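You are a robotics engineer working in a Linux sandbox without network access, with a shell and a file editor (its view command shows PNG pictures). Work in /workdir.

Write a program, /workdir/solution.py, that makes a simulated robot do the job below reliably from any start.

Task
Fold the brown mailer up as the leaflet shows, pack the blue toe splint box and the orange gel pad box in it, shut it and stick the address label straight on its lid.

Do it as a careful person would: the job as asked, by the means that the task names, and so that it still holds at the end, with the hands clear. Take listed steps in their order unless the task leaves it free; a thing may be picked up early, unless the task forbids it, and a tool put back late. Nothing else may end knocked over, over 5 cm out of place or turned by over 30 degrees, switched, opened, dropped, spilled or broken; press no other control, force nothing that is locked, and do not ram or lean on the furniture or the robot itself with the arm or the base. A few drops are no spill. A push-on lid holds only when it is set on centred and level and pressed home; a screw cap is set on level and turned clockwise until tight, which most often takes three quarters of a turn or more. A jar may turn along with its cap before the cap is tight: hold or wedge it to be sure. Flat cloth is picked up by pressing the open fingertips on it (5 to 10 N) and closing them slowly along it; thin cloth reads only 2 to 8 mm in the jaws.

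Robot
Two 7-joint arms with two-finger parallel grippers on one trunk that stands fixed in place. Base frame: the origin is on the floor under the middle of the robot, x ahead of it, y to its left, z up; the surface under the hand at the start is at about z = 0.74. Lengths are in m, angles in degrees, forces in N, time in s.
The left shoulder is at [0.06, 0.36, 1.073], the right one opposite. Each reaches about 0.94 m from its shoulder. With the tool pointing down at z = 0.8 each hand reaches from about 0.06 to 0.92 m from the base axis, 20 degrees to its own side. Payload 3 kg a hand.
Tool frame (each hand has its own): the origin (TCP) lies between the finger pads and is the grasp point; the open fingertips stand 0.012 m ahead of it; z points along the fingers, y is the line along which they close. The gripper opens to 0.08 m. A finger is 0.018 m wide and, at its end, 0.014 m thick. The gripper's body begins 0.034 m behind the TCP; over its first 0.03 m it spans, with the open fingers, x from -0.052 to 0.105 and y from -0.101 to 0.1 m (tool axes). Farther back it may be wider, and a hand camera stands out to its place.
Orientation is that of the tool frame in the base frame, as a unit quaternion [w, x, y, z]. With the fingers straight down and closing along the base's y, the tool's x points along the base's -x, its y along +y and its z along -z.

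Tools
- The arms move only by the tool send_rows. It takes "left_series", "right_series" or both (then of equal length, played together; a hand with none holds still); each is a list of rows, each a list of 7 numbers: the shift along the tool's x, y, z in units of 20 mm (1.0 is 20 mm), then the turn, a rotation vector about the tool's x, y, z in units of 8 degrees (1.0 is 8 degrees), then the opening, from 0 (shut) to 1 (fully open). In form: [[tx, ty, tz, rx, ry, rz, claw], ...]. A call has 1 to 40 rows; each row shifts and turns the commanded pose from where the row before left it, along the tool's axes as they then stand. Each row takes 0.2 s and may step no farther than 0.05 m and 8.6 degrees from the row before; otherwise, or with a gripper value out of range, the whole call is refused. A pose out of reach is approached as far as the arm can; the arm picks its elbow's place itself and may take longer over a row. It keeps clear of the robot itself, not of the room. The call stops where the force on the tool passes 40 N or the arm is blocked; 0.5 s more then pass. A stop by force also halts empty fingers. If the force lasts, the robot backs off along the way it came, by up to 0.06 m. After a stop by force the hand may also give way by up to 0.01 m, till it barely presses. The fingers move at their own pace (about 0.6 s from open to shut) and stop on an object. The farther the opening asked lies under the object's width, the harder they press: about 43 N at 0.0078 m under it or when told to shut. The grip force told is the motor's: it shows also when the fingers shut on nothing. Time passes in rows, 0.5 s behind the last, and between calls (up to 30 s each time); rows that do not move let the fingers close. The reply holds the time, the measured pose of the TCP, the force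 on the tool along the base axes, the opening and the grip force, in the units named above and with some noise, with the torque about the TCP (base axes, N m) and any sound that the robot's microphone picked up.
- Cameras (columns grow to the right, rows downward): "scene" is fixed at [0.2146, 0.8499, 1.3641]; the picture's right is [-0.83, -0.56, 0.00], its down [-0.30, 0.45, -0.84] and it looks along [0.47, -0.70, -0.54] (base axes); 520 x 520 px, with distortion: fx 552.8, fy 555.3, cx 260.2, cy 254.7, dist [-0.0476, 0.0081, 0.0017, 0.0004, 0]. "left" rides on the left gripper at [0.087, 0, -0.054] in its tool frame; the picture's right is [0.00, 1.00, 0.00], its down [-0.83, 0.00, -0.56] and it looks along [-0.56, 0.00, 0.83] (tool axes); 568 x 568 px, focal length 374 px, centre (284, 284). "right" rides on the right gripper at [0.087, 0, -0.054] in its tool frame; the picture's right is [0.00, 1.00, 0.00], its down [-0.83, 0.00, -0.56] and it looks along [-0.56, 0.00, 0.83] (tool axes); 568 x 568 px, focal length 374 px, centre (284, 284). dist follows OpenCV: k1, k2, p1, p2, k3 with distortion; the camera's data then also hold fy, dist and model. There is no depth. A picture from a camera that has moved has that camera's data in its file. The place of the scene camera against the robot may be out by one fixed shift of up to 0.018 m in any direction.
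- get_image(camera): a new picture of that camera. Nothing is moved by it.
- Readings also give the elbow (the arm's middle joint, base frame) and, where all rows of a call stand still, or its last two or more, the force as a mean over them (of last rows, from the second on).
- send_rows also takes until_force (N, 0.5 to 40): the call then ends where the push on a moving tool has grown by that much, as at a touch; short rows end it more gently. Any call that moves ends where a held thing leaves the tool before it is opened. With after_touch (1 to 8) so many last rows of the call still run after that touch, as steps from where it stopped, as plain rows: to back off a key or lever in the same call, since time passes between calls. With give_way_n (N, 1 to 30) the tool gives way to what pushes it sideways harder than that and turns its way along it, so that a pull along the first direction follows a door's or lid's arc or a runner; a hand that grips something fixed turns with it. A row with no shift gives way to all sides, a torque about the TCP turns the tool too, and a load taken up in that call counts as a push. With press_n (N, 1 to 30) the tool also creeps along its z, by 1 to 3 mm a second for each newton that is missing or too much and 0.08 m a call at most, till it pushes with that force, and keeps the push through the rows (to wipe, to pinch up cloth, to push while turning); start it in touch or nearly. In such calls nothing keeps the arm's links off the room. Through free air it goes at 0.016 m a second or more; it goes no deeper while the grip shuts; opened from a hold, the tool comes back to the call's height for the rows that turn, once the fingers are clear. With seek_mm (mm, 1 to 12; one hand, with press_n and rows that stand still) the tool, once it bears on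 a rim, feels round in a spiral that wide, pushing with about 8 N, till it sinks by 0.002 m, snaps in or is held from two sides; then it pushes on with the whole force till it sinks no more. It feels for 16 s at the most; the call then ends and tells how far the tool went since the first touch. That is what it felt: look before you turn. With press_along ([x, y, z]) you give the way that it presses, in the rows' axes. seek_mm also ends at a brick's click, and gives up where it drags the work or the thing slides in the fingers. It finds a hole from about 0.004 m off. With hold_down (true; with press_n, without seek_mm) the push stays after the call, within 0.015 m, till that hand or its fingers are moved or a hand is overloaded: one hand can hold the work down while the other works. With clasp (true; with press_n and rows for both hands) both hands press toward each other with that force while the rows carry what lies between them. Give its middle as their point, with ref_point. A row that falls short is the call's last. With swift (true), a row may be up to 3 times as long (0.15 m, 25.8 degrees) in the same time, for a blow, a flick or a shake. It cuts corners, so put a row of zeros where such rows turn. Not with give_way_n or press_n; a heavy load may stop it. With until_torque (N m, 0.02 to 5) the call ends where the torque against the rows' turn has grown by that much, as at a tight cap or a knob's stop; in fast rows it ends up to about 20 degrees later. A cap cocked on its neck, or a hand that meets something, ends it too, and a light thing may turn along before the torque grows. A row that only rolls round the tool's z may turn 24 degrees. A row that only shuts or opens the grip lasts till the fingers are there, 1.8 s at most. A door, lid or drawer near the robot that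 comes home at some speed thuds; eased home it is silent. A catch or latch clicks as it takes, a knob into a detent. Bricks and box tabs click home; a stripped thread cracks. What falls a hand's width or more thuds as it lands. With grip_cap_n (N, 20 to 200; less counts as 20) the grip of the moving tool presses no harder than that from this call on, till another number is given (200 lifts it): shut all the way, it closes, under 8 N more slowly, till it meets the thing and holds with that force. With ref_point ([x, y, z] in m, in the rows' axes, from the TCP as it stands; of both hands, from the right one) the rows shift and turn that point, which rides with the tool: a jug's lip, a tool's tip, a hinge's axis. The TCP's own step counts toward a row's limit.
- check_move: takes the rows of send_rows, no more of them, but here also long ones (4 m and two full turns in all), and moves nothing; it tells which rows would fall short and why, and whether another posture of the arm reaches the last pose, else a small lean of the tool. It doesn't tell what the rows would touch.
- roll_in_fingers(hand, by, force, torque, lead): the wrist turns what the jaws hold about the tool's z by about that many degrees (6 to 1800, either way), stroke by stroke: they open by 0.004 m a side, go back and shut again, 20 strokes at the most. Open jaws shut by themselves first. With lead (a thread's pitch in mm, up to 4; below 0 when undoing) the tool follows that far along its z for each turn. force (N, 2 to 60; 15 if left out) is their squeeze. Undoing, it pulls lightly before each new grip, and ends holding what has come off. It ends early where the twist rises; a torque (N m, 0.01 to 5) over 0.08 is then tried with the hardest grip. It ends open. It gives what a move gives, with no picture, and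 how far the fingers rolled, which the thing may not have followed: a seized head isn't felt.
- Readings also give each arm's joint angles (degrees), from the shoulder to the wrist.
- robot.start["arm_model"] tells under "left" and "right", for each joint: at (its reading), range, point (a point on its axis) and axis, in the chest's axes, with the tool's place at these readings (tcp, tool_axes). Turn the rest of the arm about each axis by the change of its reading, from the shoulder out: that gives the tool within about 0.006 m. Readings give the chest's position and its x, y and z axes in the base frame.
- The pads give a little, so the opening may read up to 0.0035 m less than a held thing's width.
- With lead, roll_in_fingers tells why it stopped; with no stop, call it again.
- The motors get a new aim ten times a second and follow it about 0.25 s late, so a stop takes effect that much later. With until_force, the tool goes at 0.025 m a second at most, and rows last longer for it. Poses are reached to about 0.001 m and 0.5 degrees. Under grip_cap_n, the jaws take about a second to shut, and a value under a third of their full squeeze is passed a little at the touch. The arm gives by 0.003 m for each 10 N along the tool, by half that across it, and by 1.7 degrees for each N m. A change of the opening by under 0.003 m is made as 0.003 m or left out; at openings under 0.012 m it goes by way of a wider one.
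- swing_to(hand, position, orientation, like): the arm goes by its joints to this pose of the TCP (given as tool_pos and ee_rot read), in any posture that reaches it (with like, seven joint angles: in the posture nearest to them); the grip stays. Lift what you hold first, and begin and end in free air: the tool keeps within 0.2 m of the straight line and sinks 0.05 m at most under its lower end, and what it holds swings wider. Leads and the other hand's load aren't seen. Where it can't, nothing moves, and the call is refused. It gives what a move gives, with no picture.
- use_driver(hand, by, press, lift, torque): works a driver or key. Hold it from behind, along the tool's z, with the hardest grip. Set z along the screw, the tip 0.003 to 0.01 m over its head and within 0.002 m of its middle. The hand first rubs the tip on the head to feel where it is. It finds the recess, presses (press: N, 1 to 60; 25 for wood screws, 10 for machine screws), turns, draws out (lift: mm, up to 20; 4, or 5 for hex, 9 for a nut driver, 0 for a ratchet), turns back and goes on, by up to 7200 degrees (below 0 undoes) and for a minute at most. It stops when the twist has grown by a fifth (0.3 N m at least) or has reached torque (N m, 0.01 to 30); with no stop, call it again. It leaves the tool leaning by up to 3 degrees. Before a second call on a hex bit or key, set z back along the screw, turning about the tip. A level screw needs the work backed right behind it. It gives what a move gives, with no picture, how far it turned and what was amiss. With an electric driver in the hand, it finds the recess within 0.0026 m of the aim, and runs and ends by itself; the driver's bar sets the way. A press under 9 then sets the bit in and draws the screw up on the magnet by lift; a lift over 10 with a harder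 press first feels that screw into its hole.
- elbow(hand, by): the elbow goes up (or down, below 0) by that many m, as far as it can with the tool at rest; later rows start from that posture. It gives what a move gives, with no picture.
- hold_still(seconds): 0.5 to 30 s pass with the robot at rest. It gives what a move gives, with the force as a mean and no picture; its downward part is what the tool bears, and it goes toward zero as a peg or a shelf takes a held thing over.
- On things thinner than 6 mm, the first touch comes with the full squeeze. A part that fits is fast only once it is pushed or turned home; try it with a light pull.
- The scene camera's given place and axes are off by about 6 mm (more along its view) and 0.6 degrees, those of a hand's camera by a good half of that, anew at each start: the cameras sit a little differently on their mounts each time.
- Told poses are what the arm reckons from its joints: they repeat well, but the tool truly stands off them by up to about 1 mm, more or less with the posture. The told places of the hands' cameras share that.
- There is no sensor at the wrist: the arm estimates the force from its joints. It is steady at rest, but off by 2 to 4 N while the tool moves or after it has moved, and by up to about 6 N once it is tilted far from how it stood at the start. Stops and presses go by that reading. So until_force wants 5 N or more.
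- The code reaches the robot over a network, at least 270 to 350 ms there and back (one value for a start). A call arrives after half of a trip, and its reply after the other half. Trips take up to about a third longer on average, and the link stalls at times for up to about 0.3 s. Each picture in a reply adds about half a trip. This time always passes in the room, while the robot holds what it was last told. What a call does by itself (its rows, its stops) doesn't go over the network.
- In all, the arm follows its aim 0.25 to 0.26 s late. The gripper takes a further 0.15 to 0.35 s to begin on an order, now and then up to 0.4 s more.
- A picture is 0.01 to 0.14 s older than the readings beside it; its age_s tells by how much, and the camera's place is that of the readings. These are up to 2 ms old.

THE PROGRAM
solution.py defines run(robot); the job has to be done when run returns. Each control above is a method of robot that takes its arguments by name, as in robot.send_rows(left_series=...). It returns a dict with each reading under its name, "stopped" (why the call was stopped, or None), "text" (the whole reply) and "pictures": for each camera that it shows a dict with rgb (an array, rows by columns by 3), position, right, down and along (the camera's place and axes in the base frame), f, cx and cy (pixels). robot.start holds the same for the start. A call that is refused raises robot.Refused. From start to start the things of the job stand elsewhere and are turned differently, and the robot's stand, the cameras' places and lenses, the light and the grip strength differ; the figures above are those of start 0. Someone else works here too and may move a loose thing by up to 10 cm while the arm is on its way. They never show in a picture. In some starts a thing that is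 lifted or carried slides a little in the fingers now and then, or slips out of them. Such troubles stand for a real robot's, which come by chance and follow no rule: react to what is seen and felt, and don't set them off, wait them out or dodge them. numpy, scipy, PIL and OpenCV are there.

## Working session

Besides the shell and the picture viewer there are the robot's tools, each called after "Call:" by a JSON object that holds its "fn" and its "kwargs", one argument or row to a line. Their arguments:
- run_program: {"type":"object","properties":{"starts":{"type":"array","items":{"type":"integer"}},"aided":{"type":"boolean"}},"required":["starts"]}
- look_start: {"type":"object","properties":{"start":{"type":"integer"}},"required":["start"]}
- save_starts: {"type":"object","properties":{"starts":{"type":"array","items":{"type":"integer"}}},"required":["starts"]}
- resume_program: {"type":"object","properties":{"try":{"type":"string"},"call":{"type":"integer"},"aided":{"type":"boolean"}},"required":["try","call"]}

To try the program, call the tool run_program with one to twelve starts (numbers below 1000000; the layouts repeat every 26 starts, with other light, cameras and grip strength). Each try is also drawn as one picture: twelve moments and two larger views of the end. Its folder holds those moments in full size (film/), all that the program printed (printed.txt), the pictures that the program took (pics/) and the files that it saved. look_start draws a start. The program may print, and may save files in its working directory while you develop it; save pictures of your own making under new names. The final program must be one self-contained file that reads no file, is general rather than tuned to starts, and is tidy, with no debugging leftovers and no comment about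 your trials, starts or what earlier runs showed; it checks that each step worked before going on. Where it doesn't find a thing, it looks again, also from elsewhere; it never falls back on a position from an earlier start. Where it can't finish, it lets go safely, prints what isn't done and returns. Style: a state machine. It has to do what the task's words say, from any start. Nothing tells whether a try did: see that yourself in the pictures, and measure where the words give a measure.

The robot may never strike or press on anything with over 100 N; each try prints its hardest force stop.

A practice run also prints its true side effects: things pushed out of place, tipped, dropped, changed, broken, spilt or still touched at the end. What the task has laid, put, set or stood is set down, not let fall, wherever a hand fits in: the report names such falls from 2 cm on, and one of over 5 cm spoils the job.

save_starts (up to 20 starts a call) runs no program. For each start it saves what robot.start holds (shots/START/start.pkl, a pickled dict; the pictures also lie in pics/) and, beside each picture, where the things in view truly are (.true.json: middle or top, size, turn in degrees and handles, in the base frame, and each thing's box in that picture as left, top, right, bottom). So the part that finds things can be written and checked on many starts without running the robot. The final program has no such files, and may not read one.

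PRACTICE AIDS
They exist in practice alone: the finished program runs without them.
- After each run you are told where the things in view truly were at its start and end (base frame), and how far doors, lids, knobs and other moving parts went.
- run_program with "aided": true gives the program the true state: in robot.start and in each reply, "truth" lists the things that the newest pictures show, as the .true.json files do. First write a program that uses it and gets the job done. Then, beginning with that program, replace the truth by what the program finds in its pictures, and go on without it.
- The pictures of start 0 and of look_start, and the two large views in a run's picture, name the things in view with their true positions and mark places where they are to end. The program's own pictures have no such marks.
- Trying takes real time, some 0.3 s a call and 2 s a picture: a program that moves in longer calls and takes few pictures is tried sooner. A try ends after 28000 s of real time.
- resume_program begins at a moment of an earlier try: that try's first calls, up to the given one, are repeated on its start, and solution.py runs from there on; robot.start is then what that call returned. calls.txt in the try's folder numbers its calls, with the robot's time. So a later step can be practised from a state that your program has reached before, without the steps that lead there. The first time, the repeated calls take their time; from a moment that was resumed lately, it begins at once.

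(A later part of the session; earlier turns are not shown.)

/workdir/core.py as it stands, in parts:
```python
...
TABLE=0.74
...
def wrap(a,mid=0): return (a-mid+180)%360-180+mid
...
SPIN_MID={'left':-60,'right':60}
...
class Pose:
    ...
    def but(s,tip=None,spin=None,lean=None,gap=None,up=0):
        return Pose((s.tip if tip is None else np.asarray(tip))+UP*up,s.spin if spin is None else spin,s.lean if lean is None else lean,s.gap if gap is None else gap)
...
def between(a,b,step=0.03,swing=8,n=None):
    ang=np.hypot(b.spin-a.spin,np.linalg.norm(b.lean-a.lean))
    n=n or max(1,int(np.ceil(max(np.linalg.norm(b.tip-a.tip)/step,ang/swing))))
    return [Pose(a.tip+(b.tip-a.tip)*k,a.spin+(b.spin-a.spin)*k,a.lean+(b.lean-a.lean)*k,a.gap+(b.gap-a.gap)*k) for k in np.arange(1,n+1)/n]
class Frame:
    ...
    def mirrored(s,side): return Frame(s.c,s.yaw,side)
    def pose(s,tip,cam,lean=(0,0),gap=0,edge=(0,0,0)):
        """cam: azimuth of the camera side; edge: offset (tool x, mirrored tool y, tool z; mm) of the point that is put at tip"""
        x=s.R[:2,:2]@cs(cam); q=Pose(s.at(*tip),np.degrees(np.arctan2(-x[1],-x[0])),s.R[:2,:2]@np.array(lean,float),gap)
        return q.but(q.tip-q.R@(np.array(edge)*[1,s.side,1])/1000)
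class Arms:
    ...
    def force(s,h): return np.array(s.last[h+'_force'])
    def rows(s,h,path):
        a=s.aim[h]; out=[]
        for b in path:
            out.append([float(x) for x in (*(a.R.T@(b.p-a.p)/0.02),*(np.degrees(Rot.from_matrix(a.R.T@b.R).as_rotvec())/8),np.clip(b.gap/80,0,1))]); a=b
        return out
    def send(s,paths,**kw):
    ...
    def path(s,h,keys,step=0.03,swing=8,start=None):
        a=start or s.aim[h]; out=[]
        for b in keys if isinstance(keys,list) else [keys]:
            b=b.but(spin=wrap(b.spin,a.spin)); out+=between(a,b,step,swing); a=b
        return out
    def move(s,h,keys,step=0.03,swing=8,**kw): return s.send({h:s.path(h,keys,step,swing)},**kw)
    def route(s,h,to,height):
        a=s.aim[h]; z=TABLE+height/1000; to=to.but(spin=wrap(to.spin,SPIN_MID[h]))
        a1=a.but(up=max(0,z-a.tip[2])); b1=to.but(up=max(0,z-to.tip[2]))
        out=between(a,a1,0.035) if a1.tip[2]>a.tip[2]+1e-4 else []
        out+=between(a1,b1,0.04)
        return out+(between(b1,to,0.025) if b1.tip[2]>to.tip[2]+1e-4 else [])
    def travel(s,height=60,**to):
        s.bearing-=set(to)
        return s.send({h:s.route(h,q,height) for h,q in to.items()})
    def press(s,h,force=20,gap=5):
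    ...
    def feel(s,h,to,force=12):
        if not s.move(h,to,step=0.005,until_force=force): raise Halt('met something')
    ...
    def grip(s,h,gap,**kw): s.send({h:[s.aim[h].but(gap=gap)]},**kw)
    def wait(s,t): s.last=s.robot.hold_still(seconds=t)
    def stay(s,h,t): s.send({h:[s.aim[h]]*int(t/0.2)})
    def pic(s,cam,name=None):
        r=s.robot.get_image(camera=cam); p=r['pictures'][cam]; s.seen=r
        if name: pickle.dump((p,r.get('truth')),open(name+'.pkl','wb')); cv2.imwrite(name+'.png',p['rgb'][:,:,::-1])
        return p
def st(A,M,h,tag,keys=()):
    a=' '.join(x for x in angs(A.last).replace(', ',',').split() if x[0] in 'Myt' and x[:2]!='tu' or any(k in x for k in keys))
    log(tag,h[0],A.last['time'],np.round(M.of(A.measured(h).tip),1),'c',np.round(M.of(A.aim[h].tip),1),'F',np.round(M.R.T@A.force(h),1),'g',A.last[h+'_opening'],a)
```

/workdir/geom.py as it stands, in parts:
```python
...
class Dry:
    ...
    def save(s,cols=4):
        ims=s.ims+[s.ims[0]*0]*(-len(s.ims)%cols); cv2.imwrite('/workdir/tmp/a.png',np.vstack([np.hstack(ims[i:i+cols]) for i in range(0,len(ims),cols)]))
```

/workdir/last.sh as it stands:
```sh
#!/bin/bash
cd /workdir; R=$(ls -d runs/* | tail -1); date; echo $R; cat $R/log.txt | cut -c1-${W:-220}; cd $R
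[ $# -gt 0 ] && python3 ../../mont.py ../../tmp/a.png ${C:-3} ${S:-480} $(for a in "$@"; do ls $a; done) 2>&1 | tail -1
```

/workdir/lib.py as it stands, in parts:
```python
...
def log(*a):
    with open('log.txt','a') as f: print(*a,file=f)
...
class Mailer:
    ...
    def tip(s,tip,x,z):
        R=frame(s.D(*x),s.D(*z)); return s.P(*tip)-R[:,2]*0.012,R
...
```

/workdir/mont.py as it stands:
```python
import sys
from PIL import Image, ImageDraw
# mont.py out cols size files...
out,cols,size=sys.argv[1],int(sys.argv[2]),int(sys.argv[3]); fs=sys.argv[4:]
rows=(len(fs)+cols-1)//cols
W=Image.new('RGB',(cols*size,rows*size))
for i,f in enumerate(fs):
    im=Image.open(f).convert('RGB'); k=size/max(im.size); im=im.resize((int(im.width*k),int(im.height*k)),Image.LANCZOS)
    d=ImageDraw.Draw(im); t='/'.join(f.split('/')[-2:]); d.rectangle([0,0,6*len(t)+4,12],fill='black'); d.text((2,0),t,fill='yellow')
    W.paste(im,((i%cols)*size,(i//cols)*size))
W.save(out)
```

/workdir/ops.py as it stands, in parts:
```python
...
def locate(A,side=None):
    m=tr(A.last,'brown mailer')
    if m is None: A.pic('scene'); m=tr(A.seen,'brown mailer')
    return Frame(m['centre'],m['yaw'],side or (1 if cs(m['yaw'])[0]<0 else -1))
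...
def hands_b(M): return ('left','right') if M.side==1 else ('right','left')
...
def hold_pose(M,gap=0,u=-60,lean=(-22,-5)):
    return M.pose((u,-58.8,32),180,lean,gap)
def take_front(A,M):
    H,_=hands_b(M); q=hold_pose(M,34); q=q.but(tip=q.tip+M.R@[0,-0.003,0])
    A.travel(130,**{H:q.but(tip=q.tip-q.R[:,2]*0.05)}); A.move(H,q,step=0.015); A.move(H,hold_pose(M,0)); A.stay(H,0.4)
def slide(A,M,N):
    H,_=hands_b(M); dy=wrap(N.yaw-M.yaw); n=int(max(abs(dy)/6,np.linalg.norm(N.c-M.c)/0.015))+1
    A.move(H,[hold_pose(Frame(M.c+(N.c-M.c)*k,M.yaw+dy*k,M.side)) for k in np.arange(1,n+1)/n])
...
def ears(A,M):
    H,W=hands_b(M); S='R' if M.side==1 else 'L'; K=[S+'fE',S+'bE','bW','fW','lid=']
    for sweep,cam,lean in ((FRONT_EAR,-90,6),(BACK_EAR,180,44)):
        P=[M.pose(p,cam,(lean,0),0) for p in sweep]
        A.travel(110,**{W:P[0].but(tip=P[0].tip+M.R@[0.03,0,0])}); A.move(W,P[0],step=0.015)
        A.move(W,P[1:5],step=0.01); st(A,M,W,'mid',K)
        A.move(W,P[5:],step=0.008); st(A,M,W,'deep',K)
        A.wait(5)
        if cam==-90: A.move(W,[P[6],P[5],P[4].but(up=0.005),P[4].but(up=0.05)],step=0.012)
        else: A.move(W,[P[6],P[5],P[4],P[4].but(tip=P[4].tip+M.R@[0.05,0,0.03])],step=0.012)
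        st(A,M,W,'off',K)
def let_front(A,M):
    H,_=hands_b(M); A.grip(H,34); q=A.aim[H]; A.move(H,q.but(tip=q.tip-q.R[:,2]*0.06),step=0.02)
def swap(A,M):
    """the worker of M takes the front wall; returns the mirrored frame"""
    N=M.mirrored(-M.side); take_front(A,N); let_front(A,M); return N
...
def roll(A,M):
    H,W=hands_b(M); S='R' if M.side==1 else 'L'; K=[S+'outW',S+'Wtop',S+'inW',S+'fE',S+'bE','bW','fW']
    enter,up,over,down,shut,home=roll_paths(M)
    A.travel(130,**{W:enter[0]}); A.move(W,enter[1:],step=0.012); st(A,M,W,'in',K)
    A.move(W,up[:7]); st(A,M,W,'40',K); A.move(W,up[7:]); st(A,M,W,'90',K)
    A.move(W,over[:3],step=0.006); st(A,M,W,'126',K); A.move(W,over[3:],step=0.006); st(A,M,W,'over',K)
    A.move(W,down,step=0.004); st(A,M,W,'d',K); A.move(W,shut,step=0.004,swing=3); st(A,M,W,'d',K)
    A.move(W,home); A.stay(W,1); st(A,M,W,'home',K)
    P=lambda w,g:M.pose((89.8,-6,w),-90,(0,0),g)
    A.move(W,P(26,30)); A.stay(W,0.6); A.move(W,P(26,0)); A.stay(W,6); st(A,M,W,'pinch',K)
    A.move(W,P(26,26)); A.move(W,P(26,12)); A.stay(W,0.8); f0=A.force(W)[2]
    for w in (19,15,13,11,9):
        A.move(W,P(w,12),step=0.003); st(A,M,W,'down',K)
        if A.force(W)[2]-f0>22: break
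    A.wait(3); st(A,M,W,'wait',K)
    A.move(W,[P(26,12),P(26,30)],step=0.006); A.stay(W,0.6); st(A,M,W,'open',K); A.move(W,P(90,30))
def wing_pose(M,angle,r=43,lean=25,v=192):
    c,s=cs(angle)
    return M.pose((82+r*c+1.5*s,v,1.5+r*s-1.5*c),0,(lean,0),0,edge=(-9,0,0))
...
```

```bash
cd /workdir && python3 -c "
from PIL import Image
im=Image.open('runs/039_start9/film.png'); im.crop((100,600,1200,1000)).save('tmp/a.png')"; tail -3 runs/039_start9/calls.txt; python3 -c "
import pickle,glob
for i in range(13):
    s=pickle.load(open(f'/workdir/shots/{i}/start.pkl','rb')); m=s['arm_model']['left']
    print(i,s['chest position'],m['point'][1],s['left_tool_pos'],s['right_tool_pos'],[round(x,2) for x in s['pictures']['scene']['position']])
"
```

```text
122 369.5 s hold_still
123 372.1 s send_rows
124 377.6 s send_rows
0 [-0.0001, 0.0003, 1.073] [0.06, 0.36, 0.0] [0.4237, 0.3334, 1.0521] [0.6676, -0.1492, 1.0289] [np.float64(0.21), np.float64(0.85), np.float64(1.36)]
1 [-0.0001, 0.0001, 1.073] [0.06, 0.36, 0.0] [0.4557, 0.492, 0.9923] [0.5331, 0.001, 1.0536] [np.float64(0.24), np.float64(1.04), np.float64(1.78)]
2 [-0.0, -0.0002, 1.0731] [0.06, 0.36, 0.0] [0.4902, 0.4163, 0.9898] [0.6505, -0.0337, 1.0218] [np.float64(0.32), np.float64(-0.95), np.float64(1.61)]
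3 [-0.0, -0.0001, 1.0731] [0.06, 0.36, 0.0] [0.5116, 0.2295, 0.9788] [0.6694, -0.1555, 1.0156] [np.float64(0.34), np.float64(-0.75), np.float64(1.36)]
4 [-0.0001, 0.0001, 1.0731] [0.06, 0.36, 0.0] [0.4941, 0.1748, 1.0095] [0.5139, -0.2254, 1.0147] [np.float64(0.26), np.float64(-0.16), np.float64(2.09)]
5 [-0.0, -0.0002, 1.0731] [0.06, 0.36, 0.0] [0.3988, 0.3357, 1.0256] [0.5305, -0.1264, 0.9777] [np.float64(0.42), np.float64(-1.26), np.float64(1.98)]
6 [-0.0002, -0.0001, 1.073] [0.06, 0.36, 0.0] [0.4876, 0.3275, 1.0311] [0.5525, -0.1752, 1.0067] [np.float64(0.07), np.float64(-1.15), np.float64(1.97)]
7 [0.0001, -0.0001, 1.073] [0.06, 0.36, 0.0] [0.5563, 0.2711, 1.0475] [0.636, -0.1229, 1.0058] [np.float64(0.49), np.float64(0.81), np.float64(1.35)]
8 [0.0001, -0.0, 1.073] [0.06, 0.36, 0.0] [0.4844, 0.3705, 1.0325] [0.5953, -0.1412, 1.0842] [np.float64(0.16), np.float64(0.95), np.float64(2.25)]
9 [0.0001, -0.0, 1.0732] [0.06, 0.36, 0.0] [0.5139, 0.401, 1.0021] [0.6134, -0.0207, 1.061] [np.float64(0.33), np.float64(-0.5), np.float64(1.42)]
10 [0.0001, -0.0001, 1.0731] [0.06, 0.36, 0.0] [0.5426, 0.3856, 1.0775] [0.4089, -0.0362, 1.049] [np.float64(0.48), np.float64(-0.63), np.float64(1.33)]
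11 [0.0001, -0.0, 1.0729] [0.06, 0.36, 0.0] [0.4971, 0.4169, 1.0317] [0.4077, -0.0508, 1.0591] [np.float64(0.03), np.float64(1.14), np.float64(1.51)]
12 [0.0, -0.0, 1.0729] [0.06, 0.36, 0.0] [0.4901, 0.2705, 1.0277] [0.6055, -0.1638, 1.0592] [np.float64(0.51), np.float64(0.73), np.float64(1.51)]
```

View /workdir/tmp/a.png

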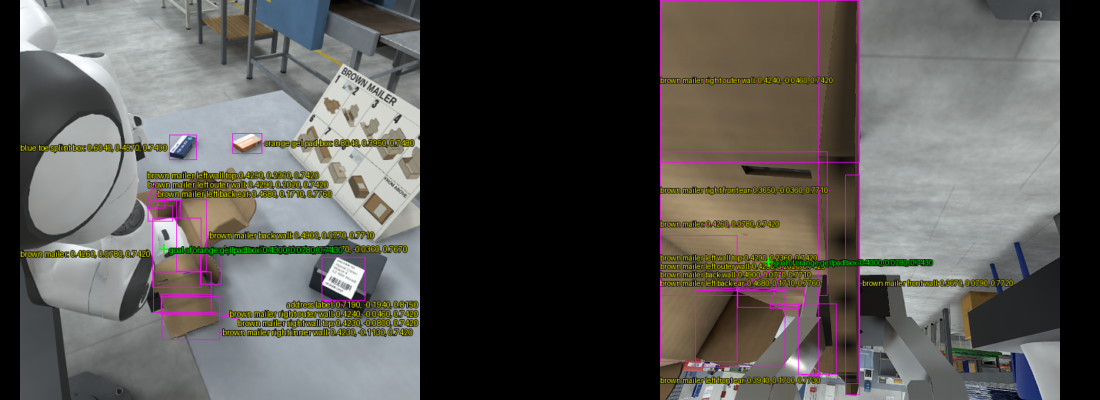

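```bash
cd /workdir && cat > solution.py <<'EOF'
import sys; sys.path.insert(0,'/workdir')
from ops import *
def check(A,h,path,tag):
    r=A.robot.check_move(**{h+'_series':A.rows(h,path)})
    log(tag,len(path),r['text'][:260].replace('\n',' | '))
def J(A): log('J',A.last['left_joint angles'],A.last['left_elbow'],A.last['right_joint angles'],A.last['right_elbow'])
def run(robot):
    A=Arms(robot); M=locate(A,1); J(A); st(A,M,'left','at')
    for dy in (0,-0.03,-0.06):
        N=Frame(M.c+[0,dy,0],M.yaw,1)
        for lean in ((-22,-5),(-22,0),(-15,-3)):
            q=hold_pose(N,34,lean=lean); check(A,'left',A.path('left',q),(dy,lean))
    r=robot.elbow(hand='left',by=-0.08); A.last=r; J(A); log(r['text'][:100])
    q=hold_pose(M,34); check(A,'left',A.path('left',q),'elbow')
EOF
```

```text
(no output)
```

Call:
{"fn": "resume_program", "kwargs": {
  "try": "039_start9",
  "call": 124,
  "aided": true
}}

```text
start 9: the program ran to its end; ended at 383 s after 11 calls; force stops 0; side effects: parcel front is still touched; picture: runs/040_start9/film.png
truly, at the start (base frame, m): brown mailer middle [0.536, 0.162, 0.741], turned -81.0 degrees; blue toe splint box middle [0.604, 0.457, 0.749], turned 46.0 degrees; brown mailer inside top [0.54, 0.163, 0.743], turned -81.0 degrees; orange gel pad box middle [0.804, 0.395, 0.748], turned 15.0 degrees; address label middle [0.719, -0.194, 0.815], turned -58.0 degrees; brown mailer left inner wall middle [0.507, 0.351, 0.741], turned to 0.0 degrees (shut 90.0, open 0.0); brown mailer left wall top middle [0.512, 0.318, 0.741], turned to 0.0 degrees (shut 90.0, open 0.0); brown mailer left outer wall middle [0.517, 0.285, 0.741], turned to -0.0 degrees (shut 90.0, open 0.0); brown mailer left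 back ear middle [0.603, 0.289, 0.741], turned to 0.0 degrees (shut 90.0, open 0.0); brown mailer left front ear middle [0.434, 0.263, 0.741], turned to -0.0 degrees (shut 90.0, open 0.0); brown mailer right inner wall middle [0.565, -0.027, 0.741], turned to 0.0 degrees (shut 90.0, open 0.0); brown mailer right wall top middle [0.56, 0.006, 0.741], turned to 0.0 degrees (shut 90.0, open 0.0); brown mailer right outer wall middle [0.555, 0.04, 0.741], turned to -0.0 degrees (shut 90.0, open 0.0); brown mailer right back ear middle [0.638, 0.062, 0.741], turned to 0.0 degrees (shut 90.0, open 0.0); brown mailer left lid wing middle [0.691, 0.292, 0.741], turned to 0.0 degrees (shut 90.0, open 0.0); label feeder middle [0.755, -0.172, 0.777], turned -58.0 degrees
truly, at the end (base frame, m): brown mailer middle [0.426, 0.078, 0.742], turned -91.0 degrees; blue toe splint box middle [0.604, 0.457, 0.749], turned 46.0 degrees; brown mailer inside top [0.43, 0.078, 0.743], turned -91.0 degrees; orange gel pad box middle [0.804, 0.395, 0.748], turned 15.0 degrees; address label middle [0.719, -0.194, 0.815], turned -58.0 degrees; brown mailer right front ear middle [0.365, -0.036, 0.771], turned to 0.0 degrees (shut 90.0, open 0.0); brown mailer front wall middle [0.367, 0.079, 0.772], turned to 85.0 degrees (shut 90.0, open 0.0); brown mailer right outer wall middle [0.424, -0.046, 0.742], turned to 0.2 degrees (shut 90.0, open 0.0); brown mailer left front ear middle [0.394, 0.17, 0.773], turned to 86.2 degrees (shut 90.0, open 0.0); brown mailer right wall top middle [0.423, -0.08, 0.742], turned to 0.2 degrees (shut 90.0, open 0.0); brown mailer left back ear middle [0.468, 0.171, 0.776], turned to 81.3 degrees (shut 90.0, open 0.0); brown mailer back wall middle [0.49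, 0.077, 0.771], turned to 75.8 degrees (shut 90.0, open 0.0); brown mailer right back ear middle [0.497, -0.036, 0.767], turned to -22.3 degrees (shut 90.0, open 0.0); brown mailer left outer wall middle [0.429, 0.202, 0.742], turned to 0.0 degrees (shut 90.0, open 0.0); brown mailer right inner wall middle [0.423, -0.113, 0.742], turned to -0.0 degrees (shut 90.0, open 0.0); brown mailer left wall top middle [0.43, 0.236, 0.742], turned to -0.0 degrees (shut 90.0, open 0.0)
truly, parts that move: brown mailer left inner wall turns from 90 (shut) to 0 (open) degrees: 0 at the start, 0 to 0 on the way, -0 at the end; brown mailer left wall top turns from 90 (shut) to 0 (open) degrees: 0 at the start, 0 to 0 on the way, -0 at the end; brown mailer left outer wall turns from 90 (shut) to 0 (open) degrees: -0 at the start, -0.6 to 0.1 on the way, 0 at the end; brown mailer left back ear turns from 90 (shut) to 0 (open) degrees: 0 at the start, 0 to 81.3 on the way, 81.3 at the end; brown mailer left front ear turns from 90 (shut) to 0 (open) degrees: -0 at the start, -0 to 147.4 on the way, 86.2 at the end; brown mailer right inner wall turns from 90 (shut) to 0 (open) degrees: 0 at the start, 0 to 0 on the way, -0 at the end; brown mailer right wall top turns from 90 (shut) to 0 (open) degrees: 0 at the start, 0 to 0.2 on the way, 0.2 at the end; brown mailer right outer wall turns from 90 (shut) to 0 (open) degrees: -0 at the start, -0 to 0.2 on the way, 0.2 at the end
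```

```bash
cd /workdir && W=300 ./last.sh
```

```text
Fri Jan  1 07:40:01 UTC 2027
runs/040_start9
J [90.9, -66.4, -98.8, 161.4, -80.2, 37.8, 24.0] [0.146, 0.6531, 1.188] [22.3, 28.7, 20.3, 147.9, -17.0, -13.4, -33.8] [0.2521, -0.25, 1.3129]
at l 377.6 [-102.5  -39.6  130.7] c [-102.5  -39.6  130.7] F [0.7 0.8 1.8] g 0.0251 M[0.426,0.078,0.742] y-91 t0
(0, (-22, -5)) 7 every row is in reach
(0, (-22, 0)) 7 every row is in reach
(0, (-15, -3)) 7 every row is in reach
(-0.03, (-22, -5)) 7 every row is in reach
(-0.03, (-22, 0)) 7 every row is in reach
(-0.03, (-15, -3)) 7 every row is in reach
(-0.06, (-22, -5)) 7 every row is in reach
(-0.06, (-22, 0)) 7 every row is in reach
(-0.06, (-15, -3)) 7 every row is in reach
J [88.7, -80.1, -99.3, 161.0, -86.8, 50.4, 25.7] [0.1341, 0.675, 1.114] [22.3, 28.7, 20.3, 147.9, -17.0, -13.5, -33.8] [0.2521, -0.25, 1.3129]
time: 382.3
left_tool_pos: [0.3873, 0.1868, 0.8813]
left_ee_rot: [0.107, 0.331, 0.911, -0.219]
left_
elbow 7 every row is in reach
```

```bash
cd /workdir && python3 - <<'EOF'
s=open('core.py').read()
s=s.replace("""        return s.send({h:s.route(h,q,height) for h,q in to.items()})""","""        for k in range(3):
            try: return s.send({h:s.route(h,q,height if k==0 else min(height,(s.aim[h].tip[2]-TABLE)*1000)) for h,q in to.items()})
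            except Halt as e:
                if 'reach' not in str(e) or k==2: raise""")
open('core.py','w').write(s)
EOF
cat > solution.py <<'EOF'
import sys; sys.path.insert(0,'/workdir')
from ops import *
def run(robot):
    A=Arms(robot); M=locate(A,-1)
    M=swap(A,M); st(A,M,'left','swapped',['fW','bW']); ears(A,M); roll(A,M); M=swap(A,M); roll(A,M); let_front(A,M)
EOF
```

```text
(no output)
```

Call:
{"fn": "resume_program", "kwargs": {
  "try": "039_start9",
  "call": 124,
  "aided": true
}}

```text
start 9: the program crashed; ended at 381 s after 3 calls; force stops 0; side effects: parcel front is still touched; picture: runs/041_start9/film.png
truly, at the start (base frame, m): brown mailer middle [0.536, 0.162, 0.741], turned -81.0 degrees; blue toe splint box middle [0.604, 0.457, 0.749], turned 46.0 degrees; brown mailer inside top [0.54, 0.163, 0.743], turned -81.0 degrees; orange gel pad box middle [0.804, 0.395, 0.748], turned 15.0 degrees; address label middle [0.719, -0.194, 0.815], turned -58.0 degrees; brown mailer left inner wall middle [0.507, 0.351, 0.741], turned to 0.0 degrees (shut 90.0, open 0.0); brown mailer left wall top middle [0.512, 0.318, 0.741], turned to 0.0 degrees (shut 90.0, open 0.0); brown mailer left outer wall middle [0.517, 0.285, 0.741], turned to -0.0 degrees (shut 90.0, open 0.0); brown mailer left back ear middle [0.603, 0.289, 0.741], turned to 0.0 degrees (shut 90.0, open 0.0); brown mailer left front ear middle [0.434, 0.263, 0.741], turned to -0.0 degrees (shut 90.0, open 0.0); brown mailer right inner wall middle [0.565, -0.027, 0.741], turned to 0.0 degrees (shut 90.0, open 0.0); brown mailer right wall top middle [0.56, 0.006, 0.741], turned to 0.0 degrees (shut 90.0, open 0.0); brown mailer right outer wall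 middle [0.555, 0.04, 0.741], turned to -0.0 degrees (shut 90.0, open 0.0); brown mailer right back ear middle [0.638, 0.062, 0.741], turned to 0.0 degrees (shut 90.0, open 0.0); brown mailer left lid wing middle [0.691, 0.292, 0.741], turned to 0.0 degrees (shut 90.0, open 0.0); label feeder middle [0.755, -0.172, 0.777], turned -58.0 degrees
truly, at the end (base frame, m): brown mailer middle [0.426, 0.078, 0.742], turned -91.0 degrees; blue toe splint box middle [0.604, 0.457, 0.749], turned 46.0 degrees; brown mailer inside top [0.43, 0.078, 0.743], turned -91.0 degrees; orange gel pad box middle [0.804, 0.395, 0.748], turned 15.0 degrees; address label middle [0.719, -0.194, 0.815], turned -58.0 degrees; brown mailer right front ear middle [0.365, -0.036, 0.771], turned to 0.0 degrees (shut 90.0, open 0.0); brown mailer front wall middle [0.367, 0.079, 0.772], turned to 85.0 degrees (shut 90.0, open 0.0); brown mailer right outer wall middle [0.424, -0.046, 0.742], turned to 0.2 degrees (shut 90.0, open 0.0); brown mailer left front ear middle [0.394, 0.17, 0.773], turned to 86.2 degrees (shut 90.0, open 0.0); brown mailer right wall top middle [0.423, -0.08, 0.742], turned to 0.2 degrees (shut 90.0, open 0.0); brown mailer left back ear middle [0.468, 0.171, 0.776], turned to 81.3 degrees (shut 90.0, open 0.0); brown mailer back wall middle [0.49, 0.077, 0.771], turned to 75.8 degrees (shut 90.0, open 0.0); brown mailer right back ear middle [0.497, -0.036, 0.767], turned to -22.5 degrees (shut 90.0, open 0.0); brown mailer left outer wall middle [0.429, 0.202, 0.742], turned to 0.0 degrees (shut 90.0, open 0.0); brown mailer right inner wall middle [0.423, -0.113, 0.742], turned to -0.0 degrees (shut 90.0, open 0.0); brown mailer left wall top middle [0.429, 0.236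, 0.742], turned to -0.0 degrees (shut 90.0, open 0.0)
truly, parts that move: brown mailer left inner wall turns from 90 (shut) to 0 (open) degrees: 0 at the start, 0 to 0 on the way, 0 at the end; brown mailer left wall top turns from 90 (shut) to 0 (open) degrees: 0 at the start, 0 to 0 on the way, -0 at the end; brown mailer left outer wall turns from 90 (shut) to 0 (open) degrees: -0 at the start, -0 to -0 on the way, 0 at the end; brown mailer left back ear turns from 90 (shut) to 0 (open) degrees: 0 at the start, 0 to 81.3 on the way, 81.3 at the end; brown mailer left front ear turns from 90 (shut) to 0 (open) degrees: -0 at the start, -0 to 86.2 on the way, 86.2 at the end; brown mailer right inner wall turns from 90 (shut) to 0 (open) degrees: 0 at the start, 0 to 0 on the way, -0 at the end; brown mailer right wall top turns from 90 (shut) to 0 (open) degrees: 0 at the start, 0 to 0.2 on the way, 0.2 at the end; brown mailer right outer wall turns from 90 (shut) to 0 (open) degrees: -0 at the start, -0 to 0.2 on the way, 0.2 at the end
Traceback (most recent call last):
  File "solution.py", line 5, in run
    M=swap(A,M); st(A,M,'left','swapped',['fW','bW']); ears(A,M); roll(A,M); M=swap(A,M); roll(A,M); let_front(A,M)
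  File "/workdir/ops.py", line 90, in swap
    N=M.mirrored(-M.side); take_front(A,N); let_front(A,M); return N
                           ~~~~~~~~~~^^^^^
  File "/workdir/ops.py", line 69, in take_front
    A.travel(130,**{H:q.but(tip=q.tip-q.R[:,2]*0.05)}); A.move(H,q,step=0.015); A.move(H,hold_pose(M,0)); A.stay(H,0.4)
    ~~~~~~~~^^^^^^^^^^^^^^^^^^^^^^^^^^^^^^^^^^^^^^^^^^
  File "/workdir/core.py", line 87, in travel
    try: return s.send({h:s.route(h,q,height if k==0 else min(height,(s.aim[h].tip[2]-TABLE)*1000)) for h,q in to.items()})
                ~~~~~~^^^^^^^^^^^^^^^^^^^^^^^^^^^^^^^^^^^^^^^^^^^^^^^^^^^^^^^^^^^^^^^^^^^^^^^^^^^^^^^^^^^^^^^^^^^^^^^^^^^^^
  File "/workdir/core.py", line 66, in send
    if short: raise Halt(short[0])
              ^^^^^^^^^^^^^^^^^^^^
core.Halt: left hand out of reach, approached as far as the arm can
```

```bash
cd /workdir && ./last.sh
```

```text
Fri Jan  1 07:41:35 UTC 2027
runs/041_start9
  TEXT left hand out of reach, approached as far as the arm can: row 1 (row 1: the arm would meet the robot's body; short by 0.005 m and 7.0 degrees)
  TEXT left hand out of reach, approached as far as the arm can: row 1 (row 1: the arm would meet the robot's body; short by 0.005 m and 7.0 degrees)
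  TEXT left hand out of reach, approached as far as the arm can: row 1 (row 1: the arm would meet the robot's body; short by 0.005 m and 7.0 degrees)
```

```bash
cd /workdir && python3 - <<'EOF'
s=open('ops.py').read()
a=s.index('def take_front'); b=s.index('def slide')
s=s[:a]+'''def aside(A,M,cam):
    """worker of M turns to this camera azimuth beside the box"""
    _,W=hands_b(M); a=A.aim[W]; q=M.pose((215,10,100),cam,(0,0),a.gap); q=q.but(spin=wrap(q.spin,SPIN_MID[W]))
    A.send({W:A.route(W,q.but(spin=a.spin),0)}); A.send({W:between(A.aim[W],q)})
def take_front(A,M,height=130):
    H,_=hands_b(M); q=hold_pose(M,34); q=q.but(tip=q.tip+M.R@[0,-0.003,0])
    A.travel(height,**{H:q.but(tip=q.tip-q.R[:,2]*0.045)}); A.move(H,q,step=0.015); A.move(H,hold_pose(M,0)); A.stay(H,0.4)
'''+s[b:]
s=s.replace("N=M.mirrored(-M.side); take_front(A,N)","N=M.mirrored(-M.side); aside(A,M,0); take_front(A,N,0)")
s=s.replace("A.travel(110,**{W:P[0].but(tip=P[0].tip+M.R@[0.03,0,0])})","aside(A,M,cam); A.travel(0,**{W:P[0].but(tip=P[0].tip+M.R@[0.04,0,0.02])})")
s=s.replace("A.travel(130,**{W:enter[0]}); A.move(W,enter[1:],step=0.012)","aside(A,M,-90); A.travel(0,**{W:enter[0]}); A.feel(W,enter[1]); A.move(W,enter[2],step=0.012)")
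s=s.replace("A.send({W:A.route(W,q.but(spin=a.spin),0)}); A.send","A.move(W,[a.but(up=max(0,q.tip[2]-0.02-a.tip[2])),q.but(spin=a.spin)]); A.send")
open('ops.py','w').write(s)
EOF
true
```

```text
(no output)
```

Call:
{"fn": "resume_program", "kwargs": {
  "try": "039_start9",
  "call": 123,
  "aided": true
}}

```text
start 9: the program crashed; ended at 504 s after 57 calls; force stops 1, the hardest at 46 N; side effects: parcel front is still touched; parcel right inner is still touched; picture: runs/042_start9/film.png
truly, at the start (base frame, m): brown mailer middle [0.536, 0.162, 0.741], turned -81.0 degrees; blue toe splint box middle [0.604, 0.457, 0.749], turned 46.0 degrees; brown mailer inside top [0.54, 0.163, 0.743], turned -81.0 degrees; orange gel pad box middle [0.804, 0.395, 0.748], turned 15.0 degrees; address label middle [0.719, -0.194, 0.815], turned -58.0 degrees; brown mailer left inner wall middle [0.507, 0.351, 0.741], turned to 0.0 degrees (shut 90.0, open 0.0); brown mailer left wall top middle [0.512, 0.318, 0.741], turned to 0.0 degrees (shut 90.0, open 0.0); brown mailer left outer wall middle [0.517, 0.285, 0.741], turned to -0.0 degrees (shut 90.0, open 0.0); brown mailer left back ear middle [0.603, 0.289, 0.741], turned to 0.0 degrees (shut 90.0, open 0.0); brown mailer left front ear middle [0.434, 0.263, 0.741], turned to -0.0 degrees (shut 90.0, open 0.0); brown mailer right inner wall middle [0.565, -0.027, 0.741], turned to 0.0 degrees (shut 90.0, open 0.0); brown mailer right wall top middle [0.56, 0.006, 0.741], turned to 0.0 degrees (shut 90.0, open 0.0); brown mailer right outer wall middle [0.555, 0.04, 0.741], turned to -0.0 degrees (shut 90.0, open 0.0); brown mailer right back ear middle [0.638, 0.062, 0.741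], turned to 0.0 degrees (shut 90.0, open 0.0); brown mailer left lid wing middle [0.691, 0.292, 0.741], turned to 0.0 degrees (shut 90.0, open 0.0); label feeder middle [0.755, -0.172, 0.777], turned -58.0 degrees
truly, at the end (base frame, m): brown mailer middle [0.429, 0.08, 0.742], turned -90.0 degrees; blue toe splint box middle [0.604, 0.457, 0.749], turned 46.0 degrees; orange gel pad box middle [0.804, 0.395, 0.748], turned 15.0 degrees; address label middle [0.719, -0.194, 0.815], turned -58.0 degrees; brown mailer left front ear middle [0.394, 0.171, 0.773], turned to 86.2 degrees (shut 90.0, open 0.0); brown mailer right front ear middle [0.395, -0.011, 0.773], turned to 88.2 degrees (shut 90.0, open 0.0); brown mailer front wall middle [0.369, 0.079, 0.772], turned to 84.8 degrees (shut 90.0, open 0.0); brown mailer right inner wall middle [0.429, -0.013, 0.803], turned to 81.7 degrees (shut 90.0, open 0.0); brown mailer right wall top middle [0.429, -0.043, 0.798], turned to 34.2 degrees (shut 90.0, open 0.0); brown mailer left outer wall middle [0.428, 0.204, 0.742], turned to 0.4 degrees (shut 90.0, open 0.0); brown mailer right outer wall middle [0.429, -0.029, 0.768], turned to 61.0 degrees (shut 90.0, open 0.0); brown mailer left back ear middle [0.465, 0.174, 0.774], turned to 81.2 degrees (shut 90.0, open 0.0); brown mailer right back ear middle [0.465, -0.007, 0.774], turned to 96.7 degrees (shut 90.0, open 0.0); brown mailer back wall middle [0.49, 0.08, 0.772], turned to 81.4 degrees (shut 90.0, open 0.0); brown mailer left lid wing middle [0.537, 0.164, 0.844], turned to 85.5 degrees (shut 90.0, open 0.0); brown mailer right lid wing middle [0.538, -0.004, 0.844], turned to 85.6 degrees (shut 90.0, open 0.0)
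truly, parts that move: brown mailer left inner wall turns from 90 (shut) to 0 (open) degrees: 0 at the start, 0 to 0 on the way, -0 at the end; brown mailer left wall top turns from 90 (shut) to 0 (open) degrees: 0 at the start, 0 to 0 on the way, -0 at the end; brown mailer left outer wall turns from 90 (shut) to 0 (open) degrees: -0 at the start, -0.6 to 0.5 on the way, 0.4 at the end; brown mailer left back ear turns from 90 (shut) to 0 (open) degrees: 0 at the start, 0 to 81.2 on the way, 81.2 at the end; brown mailer left front ear turns from 90 (shut) to 0 (open) degrees: -0 at the start, -0 to 147.4 on the way, 86.2 at the end; brown mailer right inner wall turns from 90 (shut) to 0 (open) degrees: 0 at the start, 0 to 123.4 on the way, 81.7 at the end; brown mailer right wall top turns from 90 (shut) to 0 (open) degrees: 0 at the start, 0 to 34.2 on the way, 34.2 at the end; brown mailer right outer wall turns from 90 (shut) to 0 (open) degrees: -0 at the start, -0 to 91.3 on the way, 61 at the end
Traceback (most recent call last):
  File "solution.py", line 5, in run
    M=swap(A,M); st(A,M,'left','swapped',['fW','bW']); ears(A,M); roll(A,M); M=swap(A,M); roll(A,M); let_front(A,M)
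                                                                               ~~~~^^^^^
  File "/workdir/ops.py", line 94, in swap
    N=M.mirrored(-M.side); aside(A,M,0); take_front(A,N,0); let_front(A,M); return N
                                         ~~~~~~~~~~^^^^^^^
  File "/workdir/ops.py", line 73, in take_front
    A.travel(height,**{H:q.but(tip=q.tip-q.R[:,2]*0.045)}); A.move(H,q,step=0.015); A.move(H,hold_pose(M,0)); A.stay(H,0.4)
                                                            ~~~~~~^^^^^^^^^^^^^^^^
  File "/workdir/core.py", line 77, in move
    def move(s,h,keys,step=0.03,swing=8,**kw): return s.send({h:s.path(h,keys,step,swing)},**kw)
                                                      ~~~~~~^^^^^^^^^^^^^^^^^^^^^^^^^^^^^^^^^^^^
  File "/workdir/core.py", line 69, in send
    if 'limit' in s.last['stopped'] or not('until_force' in kw): raise Halt(s.last['stopped'])
                                                                 ^^^^^^^^^^^^^^^^^^^^^^^^^^^^^
core.Halt: stopped in row 3 (right hand): the force on the tool passed its limit at 46 N (the readings are from after the stop); the commanded pose is now the measured one
```

```bash
cd /workdir && ./last.sh
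```

```text
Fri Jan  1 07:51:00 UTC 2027
runs/042_start9
swapped l 388.6 [-59.8 -58.3  31.5] c [-60.  -58.8  32. ] F [ 0.1 -0.3  2.6] g 0.0029 M[0.428,0.079,0.742] y-90 t0 bW=75.8 fW=84.9
mid r 400.1 [112.2 -22.3  25.5] c [112. -22.  25.] F [ 1.1 -1.5  2.2] g 0.0 M[0.429,0.08,0.742] y-89 t0 bW=75.9 fW=84.8 lid=-59 RbE=-22.5 RfE=86
deep r 402.3 [ 73.  -28.   24.9] c [ 73. -28.  25.] F [0.5 0.9 0.5] g 0.0 M[0.428,0.079,0.742] y-90 t0 bW=75.9 fW=84.8 lid=-59 RbE=-22.5 RfE=150.7
off r 411.0 [111.7 -21.7  74.9] c [112. -22.  75.] F [ 0.4 -1.6  0.3] g 0.0 M[0.428,0.079,0.742] y-90 t0 bW=75.9 fW=84.8 lid=-59 RbE=-22.5 RfE=88.3
mid r 423.1 [111.2  24.4  21.7] c [111.  25.  22.] F [ 0.5  0.4 -0.4] g 0.0 M[0.427,0.078,0.742] y-91 t0 bW=89 fW=85.4 lid=-59.1 RbE=74.1 RfE=88.2
deep r 425.4 [76.2 33.9 22.8] c [76. 34. 22.] F [ 0.1 -1.3 -0.5] g 0.0 M[0.429,0.08,0.742] y-89 t0 bW=80.3 fW=84.5 lid=-59.1 RbE=135.3 RfE=88.2
off r 433.9 [161.4  24.2  52.4] c [161.  25.  52.] F [ 0.  -1.5 -0.9] g 0.0 M[0.428,0.079,0.742] y-90 t0 bW=79.5 fW=84.7 lid=-59.1 RbE=78.3 RfE=88.2
in r 445.5 [234.5 -46.2 -22.8] c [234.6 -46.  -23.5] F [ 0.9 -1.   0. ] g 0.0194 M[0.428,0.079,0.742] y-90 t0 bW=78.8 fW=84.7 RbE=78.2 RfE=88.2 RinW=-0 RoutW=0.2
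40 r 447.9 [220.7 -38.8  47.5] c [220.9 -37.6  46.6] F [ 0.4 -0.6 -1.4] g 0.0495 M[0.429,0.08,0.742] y-89 t0 bW=78.6 fW=84.2 RbE=78.2 RfE=88.2 RinW=9.1 RoutW=27.6
90 r 450.5 [126.7  -8.7  87.5] c [127.1  -8.   86.8] F [ 0.9 -1.9 -0.8] g 0.0495 M[0.428,0.079,0.742] y-90 t0 bW=76.5 fW=84.4 RbE=87.9 RfE=88.6 RinW=5.9 RoutW=84.6
126 r 452.6 [100.1  -8.3  78.7] c [100.   -8.   77.2] F [ 0.7 -1.8  2.3] g 0.0495 M[0.429,0.079,0.742] y-90 t0 bW=76.5 fW=84.6 RbE=91.2 RfE=90.6 RinW=13.4 RoutW=90.5
over r 454.6 [75.6 -8.5 67.2] c [75.5 -8.  65.7] F [ 0.8 -0.8  2.9] g 0.0495 M[0.429,0.079,0.742] y-90 t0 bW=76.6 fW=84.5 RbE=96.6 RfE=102.6 RinW=12.7 RoutW=91.3
d r 457.9 [75.  -8.1 28.2] c [75.  -8.  25.7] F [-0.9 -2.4  2.3] g 0.0497 M[0.429,0.079,0.742] y-90 t0 bW=77.5 fW=84.7 RbE=95.1 RfE=89.9 RinW=67.6 RoutW=90.3
d r 461.5 [87.6 -8.4 27.3] c [88.8 -8.  26. ] F [-3.  -2.4  0.4] g 0.0156 M[0.428,0.078,0.742] y-90 t1 bW=78.5 fW=84.3 RbE=89.4 RfE=89.5 RinW=114.6 RoutW=89.7
home r 464.7 [89.5 -8.3 26.4] c [89.7 -8.  26. ] F [-0.3 -2.4 -0.9] g 0.0088 M[0.428,0.079,0.742] y-90 t0 bW=79.9 fW=84.3 RbE=90 RfE=89.9 RinW=122.4 RoutW=90.5
pinch r 475.8 [89.8 -6.4 26.5] c [89.8 -6.  26. ] F [-1.1 -2.4 -0.7] g 0.0088 M[0.428,0.079,0.742] y-90 t0 bW=81.1 fW=84.6 RbE=89.9 RfE=89.9 RinW=121.1 RoutW=90.4
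down r 481.8 [89.1 -6.4 21.2] c [89.8 -6.  19. ] F [-2.  -0.9  1. ] g 0.0121 M[0.428,0.078,0.742] y-90 t0 bW=81.3 fW=84.9 RbE=89.8 RfE=89.9 RinW=119.9 RoutW=90.3
down r 483.1 [88.6 -5.8 20.7] c [89.8 -6.  15. ] F [-0.6 -2.6 11. ] g 0.0121 M[0.428,0.079,0.742] y-90 t0 bW=81.5 fW=85 RbE=89.8 RfE=89.8 RinW=115.9 RoutW=90.2
down r 484.3 [88.5 -5.8 20.3] c [89.8 -6.  13. ] F [ 0.6 -4.  14.2] g 0.0123 M[0.428,0.079,0.742] y-90 t0 bW=81.8 fW=84.9 RbE=89.6 RfE=89.6 RinW=111.5 RoutW=90.1
down r 485.4 [88.5 -5.7 20. ] c [89.8 -6.  11. ] F [ 1.5 -4.8 19.4] g 0.0125 M[0.428,0.079,0.742] y-90 t0 bW=82 fW=84.9 RbE=89.6 RfE=89.6 RinW=109 RoutW=90
down r 486.5 [88.2 -5.6 19.7] c [89.8 -6.   9. ] F [ 2.9 -6.1 24.5] g 0.0128 M[0.428,0.079,0.742] y-90 t0 bW=82.3 fW=84.8 RbE=89.6 RfE=89.6 RinW=106.3 RoutW=90
wait r 490.3 [88.1 -5.2 19.7] c [89.8 -6.   9. ] F [ 2.4 -4.9 24.8] g 0.0128 M[0.428,0.079,0.742] y-90 t0 bW=82.5 fW=84.7 RbE=89.6 RfE=89.6 RinW=106.1 RoutW=90
open r 493.7 [89.6 -6.  27.3] c [89.8 -6.  26. ] F [-1.8 -0.3 -0.1] g 0.0304 M[0.428,0.079,0.742] y-90 t0 bW=82.5 fW=84.7 RbE=89.3 RfE=89.4 RinW=105.6 RoutW=89.1
STOP stopped in row 3 (right hand): the force on the tool passed its limit at 46 N (the reading
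```

```bash
cd /workdir && cat runs/032_start8/log.txt | cut -c1-200; tail -12 runs/031_start8/log.txt | cut -c1-200; cat runs/031_start8/solution.py; grep -n "" runs/042_start9/calls.txt | tail -32 | tr '\n' ';'
```

```text
shut r 304.1 [92.3  0.8 23.5] c [89.8 -0.  26. ] F [-1.8 -1.4 -0.7] g 0.013 M[0.466,0.11,0.742] y-89 t0 bW=81.6 fW=84.8 RbE=90 RfE=90 RinW=120.2 RoutW=90.5 RWtop=59.3
down r 305.1 [91.9  1.  20.7] c [89.8 -0.  22. ] F [-1.8 -1.3  2. ] g 0.0126 M[0.465,0.11,0.742] y-89 t0 bW=81.6 fW=84.8 RbE=90 RfE=90 RinW=119.7 RoutW=90.4 RWtop=59.7
down r 306.2 [91.9  1.  20.6] c [89.8 -0.  19. ] F [-1.4 -1.4  8.2] g 0.0126 M[0.465,0.11,0.742] y-89 t0 bW=81.7 fW=84.8 RbE=90 RfE=90 RinW=119.1 RoutW=90.4 RWtop=60.4
down r 307.2 [91.8  1.1 20.4] c [89.8 -0.  17. ] F [-2.1 -4.5 14.1] g 0.0126 M[0.465,0.11,0.742] y-89 t0 bW=81.8 fW=84.8 RbE=89.8 RfE=89.8 RinW=116.4 RoutW=90.3 RWtop=63.3
down r 308.2 [91.6  1.1 20. ] c [89.8 -0.  15. ] F [-1.2 -6.6 19.5] g 0.0126 M[0.466,0.11,0.742] y-89 t0 bW=82 fW=84.8 RbE=89.6 RfE=89.7 RinW=113.2 RoutW=90.1 RWtop=66.5
down r 309.3 [91.4  1.2 19.7] c [89.8 -0.  13. ] F [-1.2 -7.1 21.1] g 0.0126 M[0.466,0.11,0.742] y-89 t0 bW=82.3 fW=84.7 RbE=89.6 RfE=89.7 RinW=109.9 RoutW=90 RWtop=69.7
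down r 310.3 [90.9  1.4 19. ] c [89.8 -0.  11. ] F [-0.8 -8.6 25.3] g 0.0126 M[0.466,0.11,0.742] y-89 t0 bW=82.7 fW=84.7 RbE=89.6 RfE=89.7 RinW=102.8 RoutW=90.1 RWtop=76.4
wait r 314.1 [91.   1.6 17.5] c [89.8 -0.  11. ] F [-1.4 -7.5 21.8] g 0.0122 M[0.466,0.11,0.742] y-89 t0 bW=86.8 fW=85.1 RbE=89.5 RfE=89.5 RinW=89.4 RoutW=89.5 RWtop=91
pinch r 317.4 [90.4  1.8 17.4] c [89.8 -0.  11. ] F [-4.4  0.7 19.4] g 0.0094 M[0.466,0.11,0.742] y-89 t0 bW=87.1 fW=85.4 RbE=89.6 RfE=89.6 RinW=89.4 RoutW=90 RWtop=91.1
open r 321.0 [93.1  1.  27.3] c [89.8 -0.  30. ] F [0.7 0.2 0.2] g 0.0302 M[0.465,0.111,0.742] y-89 t1 bW=87.5 fW=86.3 RbE=89.5 RfE=89.5 RinW=89.5 RoutW=89.5 RWtop=89.9
[] 
wait r 271.0 [86.5 -6.5 30.5] c [81.8 -7.4 31.4] F [4.9 0.4 3.2] g 0.0086 M[0.465,0.113,0.742] y-89 t0 bW=81.3 fW=85.3 RbE=89.9 RfE=89.9 RinW=120.8 RoutW=90.4 RWtop=58.7
[] 
wait r 276.9 [86.5 -6.5 30.5] c [81.8 -7.4 31.4] F [4.8 0.4 3.1] g 0.0086 M[0.465,0.113,0.742] y-89 t0 bW=81.4 fW=85.3 RbE=89.9 RfE=89.9 RinW=120.6 RoutW=90.4 RWtop=58.9
[] 
wait r 282.7 [86.5 -6.5 30.5] c [81.8 -7.4 31.4] F [4.9 0.5 3. ] g 0.0086 M[0.465,0.113,0.742] y-89 t0 bW=81.5 fW=85.3 RbE=89.9 RfE=89.9 RinW=120.5 RoutW=90.4 RWtop=59
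[] 
wait r 288.5 [86.5 -6.5 30.5] c [81.8 -7.4 31.4] F [4.9 0.5 3. ] g 0.0086 M[0.465,0.113,0.742] y-89 t0 bW=81.5 fW=85.3 RbE=89.9 RfE=89.9 RinW=120.4 RoutW=90.4 RWtop=59.1
[] 
wait r 294.3 [86.5 -6.5 30.5] c [81.8 -7.4 31.4] F [4.9 0.4 3. ] g 0.0086 M[0.465,0.113,0.742] y-89 t0 bW=81.6 fW=85.3 RbE=89.9 RfE=89.9 RinW=120.4 RoutW=90.4 RWtop=59.1
[] 
open r 297.6 [84.  -7.7 29.7] c [81.8 -7.4 31.4] F [-0.2 -0.3  0.9] g 0.0299 M[0.465,0.111,0.742] y-89 t0 bW=81.5 fW=85 RbE=89.3 RfE=89.9 RinW=108 RoutW=88.9 RWtop=48.3
import sys; sys.path.insert(0,'/workdir')
from ops import *
def run(robot):
    A=Arms(robot); M=locate(A,1); H,W=hands_b(M)
    K=['RoutW','RWtop','RinW','RfE','RbE','bW','fW']
    A.grip(W,0)
    for i in range(8):
        A.wait(5); st(A,M,W,'wait',K); log([l for l in A.last['text'].split('\n') if 'sound' in l or 'click' in l],[k for k in A.last if not k.startswith(('left','right','chest'))] if i==0 else '')
    A.grip(W,30); A.wait(1); st(A,M,W,'open',K); A.pic(W,'home')
149:149 439.5 s send_rows;150:150 441.4 s send_rows;151:151 444.2 s send_rows;152:152 445.5 s send_rows;153:153 447.9 s send_rows;154:154 450.5 s send_rows;155:155 452.6 s send_rows;156:156 454.6 s send_rows;157:157 457.9 s send_rows;158:158 461.5 s send_rows;159:159 462.8 s send_rows;160:160 464.7 s send_rows;161:161 466.3 s send_rows;162:162 467.6 s send_rows;163:163 469.0 s send_rows;164:164 475.8 s send_rows;165:165 477.3 s send_rows;166:166 478.7 s send_rows;167:167 480.4 s send_rows;168:168 481.8 s send_rows;169:169 483.1 s send_rows;170:170 484.3 s send_rows;171:171 485.4 s send_rows;172:172 486.5 s send_rows;173:173 490.3 s hold_still;174:174 492.4 s send_rows;175:175 493.7 s send_rows;176:176 495.1 s send_rows;177:177 497.2 s send_rows;178:178 500.5 s send_rows;179:179 502.4 s send_rows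;180:180 503.8 s send_rows;
```

```bash
cd /workdir && python3 - <<'EOF'
s=open('core.py').read()
s=s.replace("def wait(s,t): s.last=s.robot.hold_still(seconds=t)","""def wait(s,t):
        s.last=s.robot.hold_still(seconds=t)
        for l in s.last['text'].split('\\n'):
            if not l.startswith(('left_','right_','chest','time','stopp','stops so','left joints','right joints')): log('  TEXT',l[:200])""")
open('core.py','w').write(s)
s=open('ops.py').read()
a=s.index("    A.move(W,home); A.stay(W,1)"); b=s.index('def wing_pose')
s=s[:a]+'''    seat(A,M)
def seat(A,M):
    H,W=hands_b(M); S='R' if M.side==1 else 'L'; K=[S+'outW',S+'Wtop',S+'inW',S+'fE',S+'bE','bW','fW']
    P=lambda w,g=13,u=93:M.pose((u,-4,w),-90,(0,0),g)
    A.move(W,P(26),step=0.003); st(A,M,W,'home',K); f0=A.force(W)[2]
    for w in (18,14,12,10,8):
        A.move(W,P(w),step=0.003); st(A,M,W,'down',K)
        if A.force(W)[2]-f0>24: break
    A.wait(2); st(A,M,W,'wait',K); log([k for k in A.last if not k.startswith(('left','right','chest'))])
    A.move(W,[P(22),P(26,30,90)],step=0.006); A.stay(W,0.6); st(A,M,W,'open',K); A.move(W,P(90,30,90)); st(A,M,W,'up',K)
'''+s[b:]
open('ops.py','w').write(s)
EOF
cat > solution.py <<'EOF'
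import sys; sys.path.insert(0,'/workdir')
from ops import *
def run(robot):
    A=Arms(robot); M=locate(A,1); A.aim['right'].gap=13
    seat(A,M); M=swap(A,M); roll(A,M); let_front(A,M); aside(A,M.mirrored(1),-90); A.pic('scene','end')
EOF
```

```text
(no output)
```

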